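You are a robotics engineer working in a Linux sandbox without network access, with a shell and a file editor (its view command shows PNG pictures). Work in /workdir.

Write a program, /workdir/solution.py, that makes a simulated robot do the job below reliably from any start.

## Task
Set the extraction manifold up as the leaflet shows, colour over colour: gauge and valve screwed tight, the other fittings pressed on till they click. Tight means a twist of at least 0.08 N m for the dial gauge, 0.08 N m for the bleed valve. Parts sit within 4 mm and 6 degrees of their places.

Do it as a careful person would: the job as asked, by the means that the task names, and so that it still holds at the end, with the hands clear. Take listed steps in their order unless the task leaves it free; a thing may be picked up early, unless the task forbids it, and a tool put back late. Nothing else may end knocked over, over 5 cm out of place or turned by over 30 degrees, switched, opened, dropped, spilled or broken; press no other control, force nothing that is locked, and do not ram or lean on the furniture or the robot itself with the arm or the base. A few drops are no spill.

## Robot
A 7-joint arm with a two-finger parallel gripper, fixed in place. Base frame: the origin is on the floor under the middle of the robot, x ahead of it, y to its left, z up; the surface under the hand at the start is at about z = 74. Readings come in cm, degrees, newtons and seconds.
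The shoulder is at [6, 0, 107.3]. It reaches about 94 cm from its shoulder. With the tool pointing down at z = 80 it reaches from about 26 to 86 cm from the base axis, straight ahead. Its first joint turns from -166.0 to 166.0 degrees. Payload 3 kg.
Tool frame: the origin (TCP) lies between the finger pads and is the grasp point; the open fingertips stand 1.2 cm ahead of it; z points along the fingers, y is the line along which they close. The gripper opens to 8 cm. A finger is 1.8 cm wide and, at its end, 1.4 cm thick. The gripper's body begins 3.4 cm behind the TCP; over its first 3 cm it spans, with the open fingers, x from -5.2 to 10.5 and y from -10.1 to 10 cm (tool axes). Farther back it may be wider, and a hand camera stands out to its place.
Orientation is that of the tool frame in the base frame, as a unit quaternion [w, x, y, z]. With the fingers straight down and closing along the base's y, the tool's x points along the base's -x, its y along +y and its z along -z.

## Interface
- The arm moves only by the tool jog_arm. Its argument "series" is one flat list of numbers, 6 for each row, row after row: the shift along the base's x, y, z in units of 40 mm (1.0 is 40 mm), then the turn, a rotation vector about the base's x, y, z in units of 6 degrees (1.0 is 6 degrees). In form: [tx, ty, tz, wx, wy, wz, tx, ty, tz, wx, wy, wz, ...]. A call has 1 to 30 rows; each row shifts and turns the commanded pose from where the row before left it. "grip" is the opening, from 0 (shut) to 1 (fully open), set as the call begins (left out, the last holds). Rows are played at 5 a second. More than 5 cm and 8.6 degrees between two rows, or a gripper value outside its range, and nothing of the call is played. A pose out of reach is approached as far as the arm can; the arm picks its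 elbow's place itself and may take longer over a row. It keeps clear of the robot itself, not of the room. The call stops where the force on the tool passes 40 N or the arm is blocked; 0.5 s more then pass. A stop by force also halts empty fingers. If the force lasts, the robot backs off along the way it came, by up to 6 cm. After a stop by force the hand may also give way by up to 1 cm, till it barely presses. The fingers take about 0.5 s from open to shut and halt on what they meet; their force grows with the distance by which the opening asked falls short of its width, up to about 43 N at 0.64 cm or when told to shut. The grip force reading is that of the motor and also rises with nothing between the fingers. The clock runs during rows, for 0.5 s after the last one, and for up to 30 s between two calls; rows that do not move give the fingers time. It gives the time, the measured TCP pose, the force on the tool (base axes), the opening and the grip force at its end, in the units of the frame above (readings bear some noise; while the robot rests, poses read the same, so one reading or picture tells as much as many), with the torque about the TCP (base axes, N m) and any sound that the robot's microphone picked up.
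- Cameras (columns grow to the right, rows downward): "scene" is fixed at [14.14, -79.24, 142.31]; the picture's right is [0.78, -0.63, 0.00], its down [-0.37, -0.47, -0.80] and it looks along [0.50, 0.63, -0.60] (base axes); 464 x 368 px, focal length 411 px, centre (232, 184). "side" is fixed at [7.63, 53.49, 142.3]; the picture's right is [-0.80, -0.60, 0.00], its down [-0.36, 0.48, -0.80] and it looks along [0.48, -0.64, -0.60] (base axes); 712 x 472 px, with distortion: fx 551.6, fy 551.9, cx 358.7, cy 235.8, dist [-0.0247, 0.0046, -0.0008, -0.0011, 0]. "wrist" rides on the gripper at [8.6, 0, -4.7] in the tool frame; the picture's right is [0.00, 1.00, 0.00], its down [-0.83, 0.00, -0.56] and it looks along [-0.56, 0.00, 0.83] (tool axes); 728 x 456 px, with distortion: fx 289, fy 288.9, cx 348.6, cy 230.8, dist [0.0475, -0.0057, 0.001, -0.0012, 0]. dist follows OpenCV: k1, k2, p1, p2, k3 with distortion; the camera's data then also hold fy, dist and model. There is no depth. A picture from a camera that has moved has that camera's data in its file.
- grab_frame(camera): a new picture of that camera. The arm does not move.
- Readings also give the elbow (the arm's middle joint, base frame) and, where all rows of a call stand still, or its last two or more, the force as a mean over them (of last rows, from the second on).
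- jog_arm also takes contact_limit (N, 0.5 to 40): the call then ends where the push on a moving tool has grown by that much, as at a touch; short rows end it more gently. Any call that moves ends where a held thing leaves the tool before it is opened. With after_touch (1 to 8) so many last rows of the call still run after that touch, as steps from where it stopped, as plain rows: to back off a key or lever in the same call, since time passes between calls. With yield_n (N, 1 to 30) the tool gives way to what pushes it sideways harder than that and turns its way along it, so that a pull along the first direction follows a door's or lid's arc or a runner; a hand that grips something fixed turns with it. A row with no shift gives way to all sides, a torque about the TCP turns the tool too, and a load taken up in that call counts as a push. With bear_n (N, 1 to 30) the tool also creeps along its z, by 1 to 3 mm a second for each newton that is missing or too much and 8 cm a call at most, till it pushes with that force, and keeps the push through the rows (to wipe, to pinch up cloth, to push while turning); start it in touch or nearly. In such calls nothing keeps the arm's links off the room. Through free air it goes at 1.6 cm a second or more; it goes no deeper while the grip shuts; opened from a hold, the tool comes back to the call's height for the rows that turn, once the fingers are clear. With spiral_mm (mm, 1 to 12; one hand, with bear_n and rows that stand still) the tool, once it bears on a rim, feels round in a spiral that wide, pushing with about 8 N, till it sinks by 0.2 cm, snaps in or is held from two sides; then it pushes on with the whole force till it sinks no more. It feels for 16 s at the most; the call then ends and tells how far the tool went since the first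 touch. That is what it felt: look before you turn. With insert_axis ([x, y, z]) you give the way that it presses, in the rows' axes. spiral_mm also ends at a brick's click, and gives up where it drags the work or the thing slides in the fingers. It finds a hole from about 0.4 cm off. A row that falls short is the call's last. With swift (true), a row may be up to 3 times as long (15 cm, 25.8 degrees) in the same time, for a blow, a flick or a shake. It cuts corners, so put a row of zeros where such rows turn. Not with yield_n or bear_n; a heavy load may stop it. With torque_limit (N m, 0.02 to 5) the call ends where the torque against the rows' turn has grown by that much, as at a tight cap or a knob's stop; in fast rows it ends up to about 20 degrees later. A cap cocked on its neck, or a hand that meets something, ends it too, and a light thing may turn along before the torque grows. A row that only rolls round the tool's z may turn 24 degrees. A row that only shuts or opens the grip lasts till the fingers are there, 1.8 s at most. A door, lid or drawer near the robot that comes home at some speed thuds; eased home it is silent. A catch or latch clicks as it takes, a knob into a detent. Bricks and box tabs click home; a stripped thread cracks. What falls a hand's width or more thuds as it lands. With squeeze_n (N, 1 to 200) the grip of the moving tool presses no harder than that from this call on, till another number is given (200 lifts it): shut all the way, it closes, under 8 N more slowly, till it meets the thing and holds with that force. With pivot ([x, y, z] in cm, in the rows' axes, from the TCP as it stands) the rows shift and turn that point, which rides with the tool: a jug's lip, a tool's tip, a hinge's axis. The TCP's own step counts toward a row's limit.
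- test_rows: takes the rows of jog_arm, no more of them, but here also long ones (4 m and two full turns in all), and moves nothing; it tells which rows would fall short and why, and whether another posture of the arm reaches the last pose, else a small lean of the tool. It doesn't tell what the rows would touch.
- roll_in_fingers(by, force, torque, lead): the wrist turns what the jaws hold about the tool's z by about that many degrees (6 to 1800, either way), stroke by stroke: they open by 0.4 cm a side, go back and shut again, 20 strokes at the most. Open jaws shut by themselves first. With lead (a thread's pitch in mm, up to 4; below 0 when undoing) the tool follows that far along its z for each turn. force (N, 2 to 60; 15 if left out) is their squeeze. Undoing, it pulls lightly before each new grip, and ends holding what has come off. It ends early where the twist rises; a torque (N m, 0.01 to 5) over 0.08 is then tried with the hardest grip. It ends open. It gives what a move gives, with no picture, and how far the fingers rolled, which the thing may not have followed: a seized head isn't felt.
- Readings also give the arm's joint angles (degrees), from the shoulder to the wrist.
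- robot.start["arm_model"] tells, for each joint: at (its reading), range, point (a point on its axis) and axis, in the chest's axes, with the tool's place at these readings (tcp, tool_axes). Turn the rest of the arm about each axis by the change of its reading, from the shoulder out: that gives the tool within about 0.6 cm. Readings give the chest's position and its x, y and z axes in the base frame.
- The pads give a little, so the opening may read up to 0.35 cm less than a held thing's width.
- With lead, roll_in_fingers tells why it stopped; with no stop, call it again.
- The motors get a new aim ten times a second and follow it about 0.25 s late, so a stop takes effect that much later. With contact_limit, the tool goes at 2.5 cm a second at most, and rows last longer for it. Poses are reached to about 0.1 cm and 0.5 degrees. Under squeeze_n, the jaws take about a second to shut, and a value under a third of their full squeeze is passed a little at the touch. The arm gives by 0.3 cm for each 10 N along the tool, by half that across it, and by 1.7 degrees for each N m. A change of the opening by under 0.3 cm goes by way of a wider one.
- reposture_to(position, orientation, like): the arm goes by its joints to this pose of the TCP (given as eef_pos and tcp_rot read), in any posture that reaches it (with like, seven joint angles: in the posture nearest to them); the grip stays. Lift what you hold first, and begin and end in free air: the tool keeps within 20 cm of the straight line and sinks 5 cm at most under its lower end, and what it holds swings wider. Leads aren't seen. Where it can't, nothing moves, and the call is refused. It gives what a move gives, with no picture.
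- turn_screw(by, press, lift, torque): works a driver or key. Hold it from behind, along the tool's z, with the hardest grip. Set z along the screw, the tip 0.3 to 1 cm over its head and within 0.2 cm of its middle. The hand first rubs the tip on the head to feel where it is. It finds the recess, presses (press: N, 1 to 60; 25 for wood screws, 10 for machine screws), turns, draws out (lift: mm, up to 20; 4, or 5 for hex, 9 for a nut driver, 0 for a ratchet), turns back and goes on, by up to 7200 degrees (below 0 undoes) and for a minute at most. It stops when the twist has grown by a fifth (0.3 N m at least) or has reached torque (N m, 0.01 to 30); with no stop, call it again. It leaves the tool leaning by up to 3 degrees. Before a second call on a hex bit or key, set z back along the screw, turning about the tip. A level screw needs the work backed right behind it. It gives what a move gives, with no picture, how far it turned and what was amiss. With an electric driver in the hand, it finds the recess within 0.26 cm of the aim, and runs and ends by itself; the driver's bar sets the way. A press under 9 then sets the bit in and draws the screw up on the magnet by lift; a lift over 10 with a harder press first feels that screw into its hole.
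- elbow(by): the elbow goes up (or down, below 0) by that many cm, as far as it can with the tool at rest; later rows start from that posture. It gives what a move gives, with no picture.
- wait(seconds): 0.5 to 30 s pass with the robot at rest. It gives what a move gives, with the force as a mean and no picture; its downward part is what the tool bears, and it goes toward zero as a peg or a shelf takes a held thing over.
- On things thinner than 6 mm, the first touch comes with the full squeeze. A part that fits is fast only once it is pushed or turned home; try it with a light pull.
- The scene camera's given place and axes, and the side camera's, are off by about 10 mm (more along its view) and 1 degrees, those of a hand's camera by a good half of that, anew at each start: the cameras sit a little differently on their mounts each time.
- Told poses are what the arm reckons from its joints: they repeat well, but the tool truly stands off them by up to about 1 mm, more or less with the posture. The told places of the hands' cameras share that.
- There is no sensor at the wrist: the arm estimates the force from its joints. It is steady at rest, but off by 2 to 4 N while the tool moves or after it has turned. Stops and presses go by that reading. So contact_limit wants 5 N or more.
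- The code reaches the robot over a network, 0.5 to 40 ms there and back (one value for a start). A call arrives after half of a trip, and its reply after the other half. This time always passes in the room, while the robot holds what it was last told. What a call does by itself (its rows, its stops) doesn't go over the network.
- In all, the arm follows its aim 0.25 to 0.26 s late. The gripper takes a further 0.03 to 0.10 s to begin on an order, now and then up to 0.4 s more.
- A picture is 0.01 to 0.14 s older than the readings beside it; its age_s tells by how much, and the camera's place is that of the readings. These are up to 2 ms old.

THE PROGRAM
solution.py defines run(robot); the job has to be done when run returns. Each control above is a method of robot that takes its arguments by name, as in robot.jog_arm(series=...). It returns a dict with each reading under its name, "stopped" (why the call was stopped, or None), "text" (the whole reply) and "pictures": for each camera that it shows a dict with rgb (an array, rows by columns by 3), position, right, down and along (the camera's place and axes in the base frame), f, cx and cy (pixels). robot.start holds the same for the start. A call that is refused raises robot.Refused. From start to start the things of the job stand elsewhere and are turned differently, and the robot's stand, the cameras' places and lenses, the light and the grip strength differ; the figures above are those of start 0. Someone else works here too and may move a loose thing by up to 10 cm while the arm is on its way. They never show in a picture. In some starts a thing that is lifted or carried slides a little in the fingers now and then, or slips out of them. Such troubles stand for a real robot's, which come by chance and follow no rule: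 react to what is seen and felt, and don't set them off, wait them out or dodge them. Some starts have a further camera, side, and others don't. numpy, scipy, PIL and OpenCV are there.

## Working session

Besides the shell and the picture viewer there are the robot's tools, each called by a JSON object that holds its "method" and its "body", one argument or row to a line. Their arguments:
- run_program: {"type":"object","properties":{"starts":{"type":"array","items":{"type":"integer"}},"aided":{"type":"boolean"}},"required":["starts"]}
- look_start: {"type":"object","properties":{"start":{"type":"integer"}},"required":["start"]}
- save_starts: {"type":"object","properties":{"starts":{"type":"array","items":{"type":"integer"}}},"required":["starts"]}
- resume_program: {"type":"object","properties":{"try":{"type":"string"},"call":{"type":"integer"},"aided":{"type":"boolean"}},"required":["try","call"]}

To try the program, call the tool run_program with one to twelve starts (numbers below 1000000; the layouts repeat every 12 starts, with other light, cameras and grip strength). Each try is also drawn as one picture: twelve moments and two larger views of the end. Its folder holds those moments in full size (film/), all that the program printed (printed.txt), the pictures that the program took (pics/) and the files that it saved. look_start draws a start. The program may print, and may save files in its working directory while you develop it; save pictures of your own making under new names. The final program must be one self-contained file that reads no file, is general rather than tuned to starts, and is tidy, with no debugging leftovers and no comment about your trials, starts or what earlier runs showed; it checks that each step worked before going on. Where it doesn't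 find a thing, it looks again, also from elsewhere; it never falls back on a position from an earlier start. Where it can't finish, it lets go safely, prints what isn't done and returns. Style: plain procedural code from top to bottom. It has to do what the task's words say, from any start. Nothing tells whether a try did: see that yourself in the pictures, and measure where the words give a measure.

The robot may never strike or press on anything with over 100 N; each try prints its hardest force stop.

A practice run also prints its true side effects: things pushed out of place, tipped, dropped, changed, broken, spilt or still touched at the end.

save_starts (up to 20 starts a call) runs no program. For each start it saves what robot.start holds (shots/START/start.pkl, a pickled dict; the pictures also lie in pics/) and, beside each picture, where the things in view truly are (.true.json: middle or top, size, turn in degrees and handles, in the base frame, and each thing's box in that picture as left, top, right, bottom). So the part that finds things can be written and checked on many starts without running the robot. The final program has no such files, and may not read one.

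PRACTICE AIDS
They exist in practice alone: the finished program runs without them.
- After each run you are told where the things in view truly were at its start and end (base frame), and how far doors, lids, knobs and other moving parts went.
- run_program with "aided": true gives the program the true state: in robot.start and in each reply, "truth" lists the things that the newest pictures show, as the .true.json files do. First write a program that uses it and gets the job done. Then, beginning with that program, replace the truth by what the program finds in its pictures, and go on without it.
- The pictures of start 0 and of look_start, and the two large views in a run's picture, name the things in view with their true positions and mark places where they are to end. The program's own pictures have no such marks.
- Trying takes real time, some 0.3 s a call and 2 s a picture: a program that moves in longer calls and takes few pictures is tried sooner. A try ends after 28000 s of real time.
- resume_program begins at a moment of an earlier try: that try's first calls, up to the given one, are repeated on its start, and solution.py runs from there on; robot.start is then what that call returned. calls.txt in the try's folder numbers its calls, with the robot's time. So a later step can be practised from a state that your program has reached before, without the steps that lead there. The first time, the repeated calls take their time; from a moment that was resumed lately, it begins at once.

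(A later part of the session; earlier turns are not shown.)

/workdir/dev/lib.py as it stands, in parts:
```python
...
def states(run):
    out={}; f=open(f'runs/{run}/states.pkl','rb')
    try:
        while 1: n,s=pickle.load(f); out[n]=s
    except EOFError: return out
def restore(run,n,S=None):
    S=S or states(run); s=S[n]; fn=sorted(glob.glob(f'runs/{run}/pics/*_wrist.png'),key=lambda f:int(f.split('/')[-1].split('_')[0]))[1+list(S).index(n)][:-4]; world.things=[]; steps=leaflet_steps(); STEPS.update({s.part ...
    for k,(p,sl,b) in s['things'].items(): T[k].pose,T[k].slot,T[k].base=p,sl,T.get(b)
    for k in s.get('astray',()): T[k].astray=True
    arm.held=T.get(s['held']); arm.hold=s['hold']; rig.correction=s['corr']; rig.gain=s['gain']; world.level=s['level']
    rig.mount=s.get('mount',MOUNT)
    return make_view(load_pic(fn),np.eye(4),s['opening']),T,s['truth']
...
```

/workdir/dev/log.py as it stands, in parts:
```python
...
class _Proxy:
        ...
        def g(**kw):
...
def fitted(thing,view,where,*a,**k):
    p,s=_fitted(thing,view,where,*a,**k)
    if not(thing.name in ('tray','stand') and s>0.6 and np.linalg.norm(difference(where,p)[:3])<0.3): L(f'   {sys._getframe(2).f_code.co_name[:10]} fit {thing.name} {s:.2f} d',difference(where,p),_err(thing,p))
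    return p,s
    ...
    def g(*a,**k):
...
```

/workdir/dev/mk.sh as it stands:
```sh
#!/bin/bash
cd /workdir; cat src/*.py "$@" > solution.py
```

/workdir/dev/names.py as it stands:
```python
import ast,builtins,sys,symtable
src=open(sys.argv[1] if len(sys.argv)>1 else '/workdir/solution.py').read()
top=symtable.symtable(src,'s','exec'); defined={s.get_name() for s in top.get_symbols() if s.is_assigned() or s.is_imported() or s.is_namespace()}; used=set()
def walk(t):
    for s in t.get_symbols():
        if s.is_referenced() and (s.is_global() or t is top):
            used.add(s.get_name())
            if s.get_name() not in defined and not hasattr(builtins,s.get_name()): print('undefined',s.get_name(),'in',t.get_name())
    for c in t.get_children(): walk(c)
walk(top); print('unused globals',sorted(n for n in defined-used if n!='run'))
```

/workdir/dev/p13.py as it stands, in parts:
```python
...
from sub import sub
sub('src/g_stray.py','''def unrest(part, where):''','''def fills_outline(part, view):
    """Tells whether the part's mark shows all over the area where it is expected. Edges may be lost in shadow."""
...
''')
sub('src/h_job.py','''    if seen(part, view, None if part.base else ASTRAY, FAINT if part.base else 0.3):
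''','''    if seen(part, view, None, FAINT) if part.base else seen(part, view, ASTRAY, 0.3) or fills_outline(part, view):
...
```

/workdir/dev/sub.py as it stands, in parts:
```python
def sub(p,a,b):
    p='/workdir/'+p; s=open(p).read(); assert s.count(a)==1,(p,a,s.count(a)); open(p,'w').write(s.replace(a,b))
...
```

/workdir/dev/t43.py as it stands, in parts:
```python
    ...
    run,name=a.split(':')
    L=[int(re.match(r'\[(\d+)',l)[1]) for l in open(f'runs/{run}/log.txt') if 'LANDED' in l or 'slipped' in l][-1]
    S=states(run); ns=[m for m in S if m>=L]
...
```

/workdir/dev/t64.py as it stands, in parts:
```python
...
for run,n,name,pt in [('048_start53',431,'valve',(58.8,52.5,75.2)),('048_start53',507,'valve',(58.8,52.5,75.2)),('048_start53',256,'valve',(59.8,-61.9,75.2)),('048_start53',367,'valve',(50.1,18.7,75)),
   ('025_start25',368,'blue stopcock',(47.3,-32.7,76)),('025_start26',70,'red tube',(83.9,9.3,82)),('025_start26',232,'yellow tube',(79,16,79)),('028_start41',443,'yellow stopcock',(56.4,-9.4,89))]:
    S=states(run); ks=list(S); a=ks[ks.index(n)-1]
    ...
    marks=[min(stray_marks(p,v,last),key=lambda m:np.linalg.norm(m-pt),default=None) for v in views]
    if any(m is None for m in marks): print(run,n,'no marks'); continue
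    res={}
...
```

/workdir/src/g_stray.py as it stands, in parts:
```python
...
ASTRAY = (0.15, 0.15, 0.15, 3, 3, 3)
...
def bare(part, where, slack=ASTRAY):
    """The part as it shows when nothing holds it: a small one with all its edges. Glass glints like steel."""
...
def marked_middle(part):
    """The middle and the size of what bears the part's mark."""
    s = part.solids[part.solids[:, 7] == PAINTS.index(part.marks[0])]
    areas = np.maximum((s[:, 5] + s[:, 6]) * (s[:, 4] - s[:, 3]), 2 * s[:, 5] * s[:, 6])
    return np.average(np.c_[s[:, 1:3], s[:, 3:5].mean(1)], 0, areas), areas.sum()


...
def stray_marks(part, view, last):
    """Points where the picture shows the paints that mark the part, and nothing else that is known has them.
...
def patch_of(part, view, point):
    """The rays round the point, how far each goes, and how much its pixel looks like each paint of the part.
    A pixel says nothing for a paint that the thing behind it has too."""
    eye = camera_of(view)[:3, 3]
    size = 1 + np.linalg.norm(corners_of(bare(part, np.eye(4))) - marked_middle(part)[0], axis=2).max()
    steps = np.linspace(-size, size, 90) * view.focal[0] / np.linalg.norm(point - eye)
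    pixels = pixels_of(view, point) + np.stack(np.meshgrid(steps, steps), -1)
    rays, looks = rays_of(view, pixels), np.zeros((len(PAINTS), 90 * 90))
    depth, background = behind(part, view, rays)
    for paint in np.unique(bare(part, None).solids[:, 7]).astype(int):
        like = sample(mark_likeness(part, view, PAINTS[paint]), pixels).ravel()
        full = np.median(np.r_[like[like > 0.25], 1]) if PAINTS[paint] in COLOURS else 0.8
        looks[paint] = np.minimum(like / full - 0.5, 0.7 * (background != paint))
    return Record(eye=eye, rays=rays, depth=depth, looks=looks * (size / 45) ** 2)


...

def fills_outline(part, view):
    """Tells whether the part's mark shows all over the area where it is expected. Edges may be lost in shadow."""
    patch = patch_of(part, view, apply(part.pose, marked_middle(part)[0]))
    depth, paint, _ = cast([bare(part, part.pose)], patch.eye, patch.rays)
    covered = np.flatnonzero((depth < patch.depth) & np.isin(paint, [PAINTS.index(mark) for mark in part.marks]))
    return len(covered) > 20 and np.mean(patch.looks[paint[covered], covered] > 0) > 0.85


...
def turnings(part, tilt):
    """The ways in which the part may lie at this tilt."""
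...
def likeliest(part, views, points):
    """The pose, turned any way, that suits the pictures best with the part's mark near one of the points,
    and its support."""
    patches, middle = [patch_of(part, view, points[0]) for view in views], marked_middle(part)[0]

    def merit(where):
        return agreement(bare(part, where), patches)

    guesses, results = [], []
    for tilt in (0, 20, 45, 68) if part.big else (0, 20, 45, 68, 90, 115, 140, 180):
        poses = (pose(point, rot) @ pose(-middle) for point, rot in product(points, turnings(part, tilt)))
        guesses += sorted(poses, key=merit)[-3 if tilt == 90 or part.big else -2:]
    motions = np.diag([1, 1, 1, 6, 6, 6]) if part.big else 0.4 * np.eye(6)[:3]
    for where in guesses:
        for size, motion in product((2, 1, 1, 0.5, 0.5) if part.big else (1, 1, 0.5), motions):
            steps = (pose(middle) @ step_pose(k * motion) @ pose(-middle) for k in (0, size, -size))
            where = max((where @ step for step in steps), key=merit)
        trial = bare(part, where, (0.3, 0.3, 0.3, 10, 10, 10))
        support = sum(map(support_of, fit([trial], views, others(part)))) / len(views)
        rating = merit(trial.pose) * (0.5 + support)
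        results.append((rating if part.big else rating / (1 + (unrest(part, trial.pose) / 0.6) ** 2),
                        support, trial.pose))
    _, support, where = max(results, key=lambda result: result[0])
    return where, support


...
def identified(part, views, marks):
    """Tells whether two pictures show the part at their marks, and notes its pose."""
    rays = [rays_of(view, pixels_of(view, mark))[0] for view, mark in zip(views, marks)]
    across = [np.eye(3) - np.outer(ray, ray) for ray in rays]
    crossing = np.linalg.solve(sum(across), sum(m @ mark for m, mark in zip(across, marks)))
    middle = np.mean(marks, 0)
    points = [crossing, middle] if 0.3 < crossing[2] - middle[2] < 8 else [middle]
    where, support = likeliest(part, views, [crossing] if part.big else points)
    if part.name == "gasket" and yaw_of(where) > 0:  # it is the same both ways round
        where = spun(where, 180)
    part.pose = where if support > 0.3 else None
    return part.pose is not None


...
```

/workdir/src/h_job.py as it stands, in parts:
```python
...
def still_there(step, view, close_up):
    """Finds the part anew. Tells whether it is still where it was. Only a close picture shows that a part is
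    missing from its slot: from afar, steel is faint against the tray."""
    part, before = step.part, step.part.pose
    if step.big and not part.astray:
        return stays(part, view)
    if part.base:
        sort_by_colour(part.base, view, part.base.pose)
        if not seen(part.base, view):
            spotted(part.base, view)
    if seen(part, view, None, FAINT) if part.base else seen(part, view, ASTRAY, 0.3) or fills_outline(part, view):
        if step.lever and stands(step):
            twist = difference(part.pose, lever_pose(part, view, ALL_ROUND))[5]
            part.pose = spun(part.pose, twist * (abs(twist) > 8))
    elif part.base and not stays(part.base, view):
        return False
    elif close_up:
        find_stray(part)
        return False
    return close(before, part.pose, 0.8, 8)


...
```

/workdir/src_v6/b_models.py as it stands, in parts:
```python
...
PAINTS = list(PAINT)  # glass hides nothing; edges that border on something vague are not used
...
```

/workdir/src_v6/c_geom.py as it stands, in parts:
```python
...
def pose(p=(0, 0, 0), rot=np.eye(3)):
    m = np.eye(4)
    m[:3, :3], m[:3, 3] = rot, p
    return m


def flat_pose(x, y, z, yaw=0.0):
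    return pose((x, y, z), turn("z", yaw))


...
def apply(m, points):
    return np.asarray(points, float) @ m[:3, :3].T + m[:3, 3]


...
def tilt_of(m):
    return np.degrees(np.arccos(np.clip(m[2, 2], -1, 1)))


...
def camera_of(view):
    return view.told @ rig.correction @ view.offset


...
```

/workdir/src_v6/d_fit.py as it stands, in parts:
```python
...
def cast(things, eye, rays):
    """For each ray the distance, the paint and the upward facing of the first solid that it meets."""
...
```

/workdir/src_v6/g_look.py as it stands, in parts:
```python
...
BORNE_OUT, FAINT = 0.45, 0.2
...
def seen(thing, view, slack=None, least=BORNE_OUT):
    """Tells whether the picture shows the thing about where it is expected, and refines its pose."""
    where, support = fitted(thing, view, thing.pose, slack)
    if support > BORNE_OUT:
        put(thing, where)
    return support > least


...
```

View /workdir/o.png

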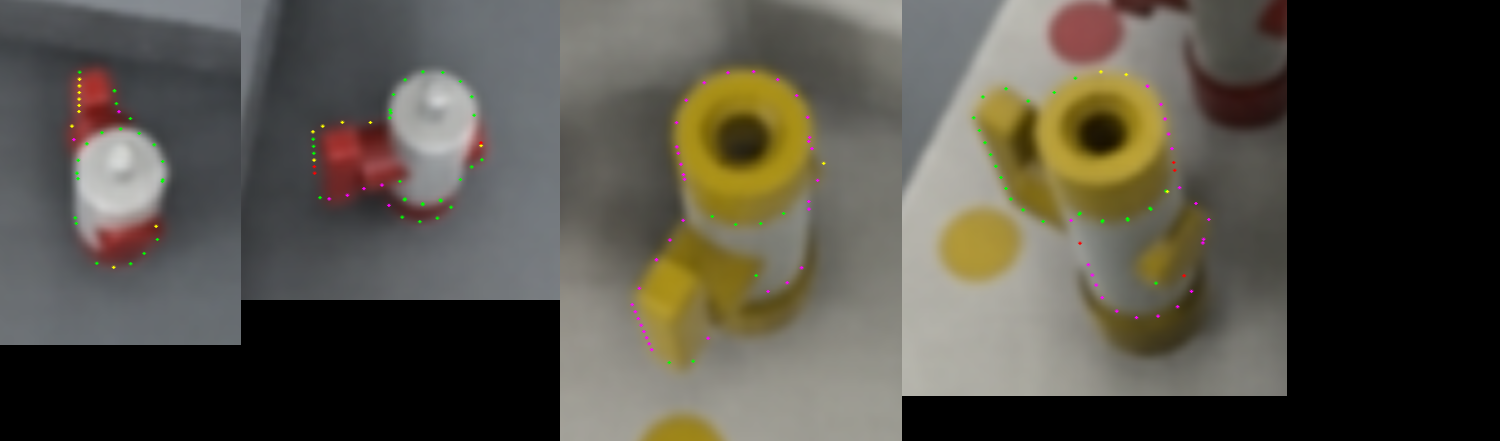

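```bash
cd /workdir && cat > dev/t66.py <<'EOF'
import sys; sys.path.insert(0,'dev')
from lib import *
import os,re
cases=[]
for run in sorted(os.listdir('runs')):
    if not os.path.exists(f'runs/{run}/states.pkl') or int(run[:3])<24 or run.startswith('047'): continue
    S=states(run); ks=list(S)
    if len(glob.glob(f'runs/{run}/pics/*_wrist.png'))!=len(S)+1: continue
    got=[]
    for line in open(f'runs/{run}/log.txt'):
        m=re.match(r'\[(\d+)\|.*likeliest \[([^\]]*)\]',line)
        if not m: continue
        n=int(m[1]); pt=np.array(m[2].split(),float)
        if n not in S: continue
        names=[k for k in S[n].get('astray',()) if S[n]['things'][k][0] is None and k not in ('rack','lid','gasket')]
        if not names: continue
        name=names[-1]
        t=S[n]['truth'].get(name if 'stopper' not in name else 'stopper')
        t=min(t,key=lambda t:np.linalg.norm(t['centre']-pt)) if t else None
        if t and np.linalg.norm(t['centre']-pt)>4.5: pt=np.array(t['centre'])
        if sum(g[0]==name and np.linalg.norm(g[1]-pt)<2 for g in got)>=2: continue
        got.append((name,pt)); cases.append((run,ks[ks.index(n)-1],n,name,pt,t))
out=[]
for run,a,n,name,pt,t in cases:
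    S=states(run); v0,_,_=restore(run,a,S); v1,T,tr=restore(run,n,S); p=T[name]; views=[v0,v1]
    marks=[min(stray_marks(p,v,flat_pose(30,0,74)),key=lambda m:np.linalg.norm(m-pt),default=None) for v in views]
    if any(m is None or np.linalg.norm(m-pt)>7 for m in marks): print('no marks',run,n,name); continue
    out.append((run,a,n,name,pt,t,marks))
pickle.dump(out,open('dev/ident.pkl','wb')); print(len(out))
EOF
python3 dev/t66.py
cat > dev/t67.py <<'EOF'
import sys,time; sys.path.insert(0,'dev')
from lib import *
import lib
half=int(sys.argv[1])
def shares(part,view):
    patch = patch_of(part, view, apply(part.pose, marked_middle(part)[0]))
    depth, paint, _ = cast([bare(part, part.pose)], patch.eye, patch.rays)
    ids=[PAINTS.index(m) for m in part.marks]
    on=(depth < patch.depth); cov=np.flatnonzero(on & np.isin(paint, ids))
    out=(patch.looks[ids].max(0)>0)&~on
    return f"{np.mean(patch.looks[paint[cov], cov] > 0) if len(cov) else 0:.2f}/{out.sum()/max(1,len(cov)):.2f}"
for i,(run,a,n,name,pt,t,marks) in enumerate(pickle.load(open('dev/ident.pkl','rb'))):
    if i%2!=half: continue
    S=states(run); v0,_,_=restore(run,a,S); v1,T,tr=restore(run,n,S); p=T[name]; views=[v0,v1]
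    res={}; _l=likeliest
    def lk(*a): res['r']=_l(*a); return res['r']
    t0=time.process_time(); lib.likeliest=lk; ok=identified(p,views,marks); lib.likeliest=_l
    p.pose,s=res['r']; c=apply(p.pose,(0,-0.6*('stopcock' in name),p.solids[:,4].max()/2))
    print(f"{i:2d} {run[:3]}_{run[9:]} {n} {name[:12]:12s} {int(ok)} sup {s:.2f} tilt {tilt_of(p.pose):3.0f}/{t['tilt'] if t else '-'} err {np.linalg.norm(c-(t['centre'] if t else pt)):.1f}",*[shares(p,v) for v in views],f"cpu {time.process_time()-t0:.0f}",flush=True)
EOF
export OMP_NUM_THREADS=1 OPENBLAS_NUM_THREADS=1; python3 dev/t67.py 0 > /tmp/a0 & python3 dev/t67.py 1 > /tmp/a1; wait; sort -n /tmp/a0 /tmp/a1 > /tmp/base.txt; cat /tmp/base.txt
```

```text
29
 0 024_12 219 gauge        1 sup 0.92 tilt   1/0 err 0.1 0.91/0.11 0.93/0.14 cpu 4
 1 024_12 227 gauge        1 sup 0.96 tilt   1/0 err 0.1 0.89/0.01 0.91/0.13 cpu 4
 2 024_12 628 valve        1 sup 0.70 tilt 105/99 err 0.1 0.83/0.03 0.79/0.05 cpu 3
 3 024_12 649 valve        1 sup 0.66 tilt  58/67 err 0.0 1.00/0.03 0.95/0.04 cpu 3
 4 024_12 705 nipple       1 sup 0.41 tilt  94/99 err 0.2 0.96/0.38 0.77/0.50 cpu 3
 5 024_12 727 nipple       1 sup 0.49 tilt  93/90 err 0.2 0.94/0.17 0.97/0.25 cpu 3
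 6 024_12 772 left stopper 1 sup 0.97 tilt  90/90 err 0.1 0.99/0.10 0.75/0.16 cpu 2
 7 024_12 794 left stopper 1 sup 1.00 tilt  93/90 err 0.1 1.00/0.14 1.00/0.51 cpu 2
 8 024_12 839 red stopcock 1 sup 0.71 tilt  92/90 err 0.2 0.97/0.10 0.97/0.11 cpu 5
 9 025_24 281 gauge        1 sup 0.92 tilt   1/0 err 0.2 0.87/0.00 0.90/0.15 cpu 3
10 025_25 368 red stopcock 0 sup 0.19 tilt 143/180 err 0.5 0.17/0.52 0.37/0.12 cpu 6
11 025_25 377 red stopcock 1 sup 0.37 tilt 178/180 err 1.0 0.76/0.37 0.35/0.67 cpu 6
12 025_25 489 blue stopcoc 1 sup 0.81 tilt  18/- err 0.6 0.92/0.05 0.92/0.02 cpu 6
13 025_26 70 red tube     0 sup 0.17 tilt  90/29 err 2.5 0.23/0.08 0.43/0.08 cpu 3
14 025_26 101 red tube     0 sup 0.19 tilt  89/29 err 2.6 0.30/0.08 0.49/0.12 cpu 3
15 025_26 232 yellow tube  0 sup 0.26 tilt 139/90 err 4.8 0.96/0.10 0.80/0.71 cpu 3
16 025_26 240 yellow tube  1 sup 0.37 tilt  96/90 err 0.4 0.97/0.29 1.00/0.22 cpu 3
17 025_29 94 green tube   1 sup 0.63 tilt   2/0 err 0.2 0.79/0.06 0.71/0.06 cpu 3
18 028_37 188 gauge        1 sup 0.91 tilt   0/- err 0.1 0.83/0.36 0.87/0.03 cpu 4
19 028_41 443 yellow stopc 0 sup 0.12 tilt   4/- err 1.1 0.48/0.58 0.59/0.21 cpu 6
20 028_41 449 yellow stopc 1 sup 0.57 tilt   2/- err 0.7 0.87/0.11 0.79/0.03 cpu 7
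21 034_57 192 gauge        1 sup 0.49 tilt 177/- err 0.0 0.88/0.04 0.80/0.07 cpu 3
22 034_57 213 gauge        1 sup 0.47 tilt  90/- err 0.1 0.89/0.12 0.67/0.14 cpu 4
23 048_53 256 valve        1 sup 0.60 tilt 103/90 err 0.1 0.98/0.05 0.96/0.10 cpu 4
24 048_53 281 valve        1 sup 0.49 tilt  68/67 err 0.1 1.00/0.13 0.98/0.06 cpu 3
25 048_53 343 valve        1 sup 0.94 tilt 178/180 err 0.1 0.97/0.03 0.97/0.03 cpu 3
26 048_53 367 valve        1 sup 0.42 tilt  68/67 err 0.1 1.00/0.14 0.98/0.06 cpu 3
27 048_53 431 valve        0 sup 0.15 tilt  78/90 err 0.3 0.95/0.09 0.94/0.11 cpu 3
28 048_53 467 valve        0 sup 0.13 tilt  78/90 err 0.3 0.96/0.08 0.94/0.12 cpu 4
```

```bash
cd /workdir && cat > dev/p14.py <<'EOF'
import sys; sys.path.insert(0,'dev')
from sub import sub
sub('src/g_stray.py','''    return Record(eye=eye, rays=rays, depth=depth, looks=looks * (size / 45) ** 2)
''','''    marked = looks[[PAINTS.index(paint) for paint in part.marks]].max(0) > 0
    return Record(eye=eye, rays=rays, depth=depth, looks=looks * (size / 45) ** 2, marked=marked)
''')
sub('src/g_stray.py','''def fills_outline(part, view):
    """Tells whether the part's mark shows all over the area where it is expected. Edges may be lost in shadow."""
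    patch = patch_of(part, view, apply(part.pose, marked_middle(part)[0]))
    depth, paint, _ = cast([bare(part, part.pose)], patch.eye, patch.rays)
    covered = np.flatnonzero((depth < patch.depth) & np.isin(paint, [PAINTS.index(mark) for mark in part.marks]))
    return len(covered) > 20 and np.mean(patch.looks[paint[covered], covered] > 0) > 0.85
''','''def marked_by(part, where, patch):
    """Which rays of the patch would meet the part's mark, if the part were at this pose."""
    depth, paint, _ = cast([bare(part, where)], patch.eye, patch.rays)
    telling = patch.looks[paint, np.arange(len(paint))] != 0
    return (depth < patch.depth) & np.isin(paint, [PAINTS.index(mark) for mark in part.marks]) & telling


def fills_outline(part, view, where):
    """Tells whether the part's mark shows all over the area where it is expected, and hardly anywhere beside it.
    That holds even where its edges are lost in shadow."""
    patch = patch_of(part, view, apply(where, marked_middle(part)[0]))
    expected = marked_by(part, where, patch)
    return (expected & patch.marked).sum() > max(20, 0.85 * expected.sum(), 0.75 * patch.marked.sum())


def centred(part, where, patches):
    """The pose, shifted till the part's mark would lie where the pictures show it."""
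    normal, pull = 0.01 * np.eye(3), np.zeros(3)
    for patch in patches:
        expected = marked_by(part, where, patch)
        if expected.any() and patch.marked.any():
            ray = patch.rays[patch.marked].mean(0)
            normal += np.eye(3) - np.outer(ray, ray)
            pull += (ray - patch.rays[expected].mean(0)) * np.linalg.norm(where[:3, 3] - patch.eye)
    return pose(np.linalg.solve(normal, pull)) @ where
''')
sub('src/g_stray.py','''        poses = (pose(point, rot) @ pose(-middle) for point, rot in product(points, turnings(part, tilt)))
''','''        poses = [pose(point, rot) @ pose(-middle) for point, rot in product(points, turnings(part, tilt))]
        if not part.big:
            poses += [centred(part, where, patches) for where in poses[:len(poses) // len(points)]]
''')
sub('src/g_stray.py','''    part.pose = where if support > 0.3 else None
''','''    part.pose = where if support > 0.3 or all(fills_outline(part, view, where) for view in views) else None
''')
sub('src/h_job.py','''    if seen(part, view, None, FAINT) if part.base else seen(part, view, ASTRAY, 0.3) or fills_outline(part, view):
''','''    if (seen(part, view, None if part.base else ASTRAY, FAINT if part.base else 0.3)
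            or part.astray and fills_outline(part, view, part.pose)):
''')
EOF
python3 dev/p14.py; export OMP_NUM_THREADS=1 OPENBLAS_NUM_THREADS=1; python3 dev/t67.py 0 > /tmp/a0 & python3 dev/t67.py 1 > /tmp/a1; wait; sort -n /tmp/a0 /tmp/a1 > /tmp/new.txt; cat /tmp/new.txt
```

```text
 0 024_12 219 gauge        1 sup 0.92 tilt   1/0 err 0.1 0.91/0.11 0.93/0.14 cpu 4
 1 024_12 227 gauge        1 sup 0.96 tilt   1/0 err 0.1 0.89/0.01 0.91/0.13 cpu 5
 2 024_12 628 valve        1 sup 0.71 tilt  99/99 err 0.1 0.82/0.05 0.79/0.07 cpu 5
 3 024_12 649 valve        1 sup 0.59 tilt  58/67 err 0.1 1.00/0.05 0.96/0.04 cpu 4
 4 024_12 705 nipple       1 sup 0.41 tilt 100/99 err 0.1 0.93/0.14 1.00/0.22 cpu 4
 5 024_12 727 nipple       1 sup 0.49 tilt  93/90 err 0.2 0.94/0.17 0.97/0.25 cpu 4
 6 024_12 772 left stopper 1 sup 0.98 tilt  89/90 err 0.1 1.00/0.11 0.76/0.16 cpu 4
 7 024_12 794 left stopper 1 sup 1.00 tilt  93/90 err 0.1 1.00/0.14 1.00/0.51 cpu 3
 8 024_12 839 red stopcock 1 sup 0.71 tilt  92/90 err 0.2 0.97/0.10 0.97/0.11 cpu 10
 9 025_24 281 gauge        1 sup 0.92 tilt   1/0 err 0.2 0.86/0.00 0.90/0.14 cpu 7
10 025_25 368 red stopcock 1 sup 0.85 tilt 179/180 err 0.2 0.93/0.16 0.85/0.10 cpu 12
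11 025_25 377 red stopcock 1 sup 0.78 tilt 179/180 err 0.2 0.80/0.01 0.93/0.10 cpu 13
12 025_25 489 blue stopcoc 1 sup 0.81 tilt  18/- err 0.6 0.92/0.05 0.91/0.01 cpu 12
13 025_26 70 red tube     0 sup 0.17 tilt  90/29 err 2.5 0.23/0.08 0.43/0.08 cpu 5
14 025_26 101 red tube     0 sup 0.19 tilt  89/29 err 2.6 0.30/0.08 0.49/0.12 cpu 5
15 025_26 232 yellow tube  0 sup 0.26 tilt 139/90 err 4.8 0.96/0.10 0.80/0.71 cpu 5
16 025_26 240 yellow tube  0 sup 0.21 tilt 139/90 err 5.1 0.92/1.03 0.91/0.80 cpu 6
17 025_29 94 green tube   1 sup 0.81 tilt   1/0 err 0.1 0.88/0.09 0.81/0.06 cpu 5
18 028_37 188 gauge        1 sup 0.91 tilt   0/- err 0.1 0.83/0.36 0.87/0.03 cpu 6
19 028_41 443 yellow stopc 1 sup 0.31 tilt   2/- err 0.6 0.75/0.15 0.89/0.07 cpu 11
20 028_41 449 yellow stopc 1 sup 0.60 tilt   2/- err 0.7 0.86/0.11 0.78/0.03 cpu 13
21 034_57 192 gauge        1 sup 0.49 tilt 177/- err 0.0 0.88/0.04 0.80/0.07 cpu 5
22 034_57 213 gauge        1 sup 0.45 tilt  90/- err 0.1 0.89/0.12 0.69/0.13 cpu 6
23 048_53 256 valve        1 sup 0.58 tilt 103/90 err 0.1 0.98/0.05 0.95/0.10 cpu 4
24 048_53 281 valve        1 sup 0.51 tilt  68/67 err 0.1 1.00/0.13 0.98/0.06 cpu 5
25 048_53 343 valve        1 sup 0.96 tilt 178/180 err 0.0 0.97/0.03 0.97/0.02 cpu 5
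26 048_53 367 valve        1 sup 0.42 tilt  68/67 err 0.1 1.00/0.14 0.98/0.06 cpu 6
27 048_53 431 valve        1 sup 0.15 tilt  78/90 err 0.3 0.95/0.09 0.94/0.11 cpu 5
28 048_53 467 valve        1 sup 0.13 tilt  78/90 err 0.3 0.96/0.08 0.94/0.12 cpu 6
```

```bash
cd /workdir && cat > dev/t63.py <<'EOF'
import sys; sys.path.insert(0,'dev')
from lib import *
for run,n,name in pickle.load(open('dev/hovers.pkl','rb')):
    v,T,tr=restore(run,n); p=T[name]
    w,s=fitted(p,v,p.pose,ASTRAY); cam=camera_of(v)
    sh=[int(fills_outline(p,v,pose(d*cam[:3,a])@p.pose)) for d in (0.4,-0.4) for a in (0,1)]
    if s<0.46 or any(sh): print(run,n,name,f'sup {s:.2f}',fills_outline(p,v,p.pose),sh)
EOF
python3 dev/t63.py; python3 dev/names.py; awk 'length>120' src/*.py; dev/mk.sh dev/log.py; python3 dev/names.py; cat dev/ev.py | head -40
```

```text
024_start12 622 valve sup 0.07 False [0, 0, 0, 0]
024_start12 631 valve sup 0.40 True [1, 0, 0, 0]
024_start12 668 valve sup 0.84 True [0, 1, 0, 0]
024_start12 730 nipple sup 0.45 False [0, 0, 0, 0]
024_start12 888 red stopcock sup 0.64 False [0, 1, 0, 0]
025_start26 104 red tube sup 0.45 False [0, 0, 0, 0]
025_start26 111 red tube sup 0.41 False [0, 0, 0, 0]
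025_start26 254 yellow tube sup 0.25 False [0, 0, 0, 0]
025_start26 288 yellow tube sup 0.44 False [0, 0, 0, 0]
028_start41 437 yellow stopcock sup 0.21 True [0, 0, 0, 0]
028_start41 452 yellow stopcock sup 0.37 False [0, 0, 0, 0]
034_start57 195 gauge sup 0.43 False [0, 0, 0, 0]
047_start53 260 valve sup 0.20 True [0, 0, 0, 0]
047_start53 292 valve sup 0.17 True [0, 0, 0, 1]
047_start53 324 valve sup 0.12 True [0, 0, 0, 1]
047_start53 356 valve sup 0.12 True [0, 0, 0, 1]
unused globals ['rest_force', 'tru']
unused globals []
import sys,re,numpy as np
L=open(f'/workdir/runs/{sys.argv[1]}/log.txt').read().splitlines(); W=int(sys.argv[2]) if len(sys.argv)>2 else 150
cur=None; sinks=0; out=[]
for l in L:
    m=re.match(r'\[(\d+)\|\d+\] mount (.*)',l)
    if m: cur=m[2]; sinks=0; continue
    show=' ! ' in l or 'thud' in l or 'pop' in l or 'crack' in l or 'left the tool' in l or '40 N' in l or ('search_bench' in l and cur) or ' * ' in l
    if 'TEXT' in l: show=False
    if ' sink ' in l: sinks+=1; show=sinks in(2,7)
    m=re.search(r'TRUTH (.*?) \[',l)
    if m and m[1]!=cur: show=True
    m=re.search(r'(check_hold|in_place|g|stays|still_ther) fit (.*?) (\d\.\d\d) d \[(.*?)\]',l)
    if m:
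        d=np.array(m[4].split(),float); s=float(m[3])
        if m[1] in('g','check_hold','in_place') and m[2]==cur and s<0.3 and len(sys.argv)>4: show=True
        if m[1] in('stays','still_ther') and (s<0.45 or abs(d[:3]).max()>0.5): show=True
    m=re.search(r'room (-?[\d.]+)',l)
    if m and float(m[1])<-0.3: show=True
    if show: out.append(re.sub(r'\s+',' ',re.sub(r'jog_arm stopped in row \d*: the force on the tool changed.*tool got','touch',l.replace('np.float64','')))[:W]+f' <{cur}>')
print('\n'.join(out[:int(sys.argv[3]) if len(sys.argv)>3 else 14])+(f'\n..{len(out)} lines' if len(out)>14 else ''))
```

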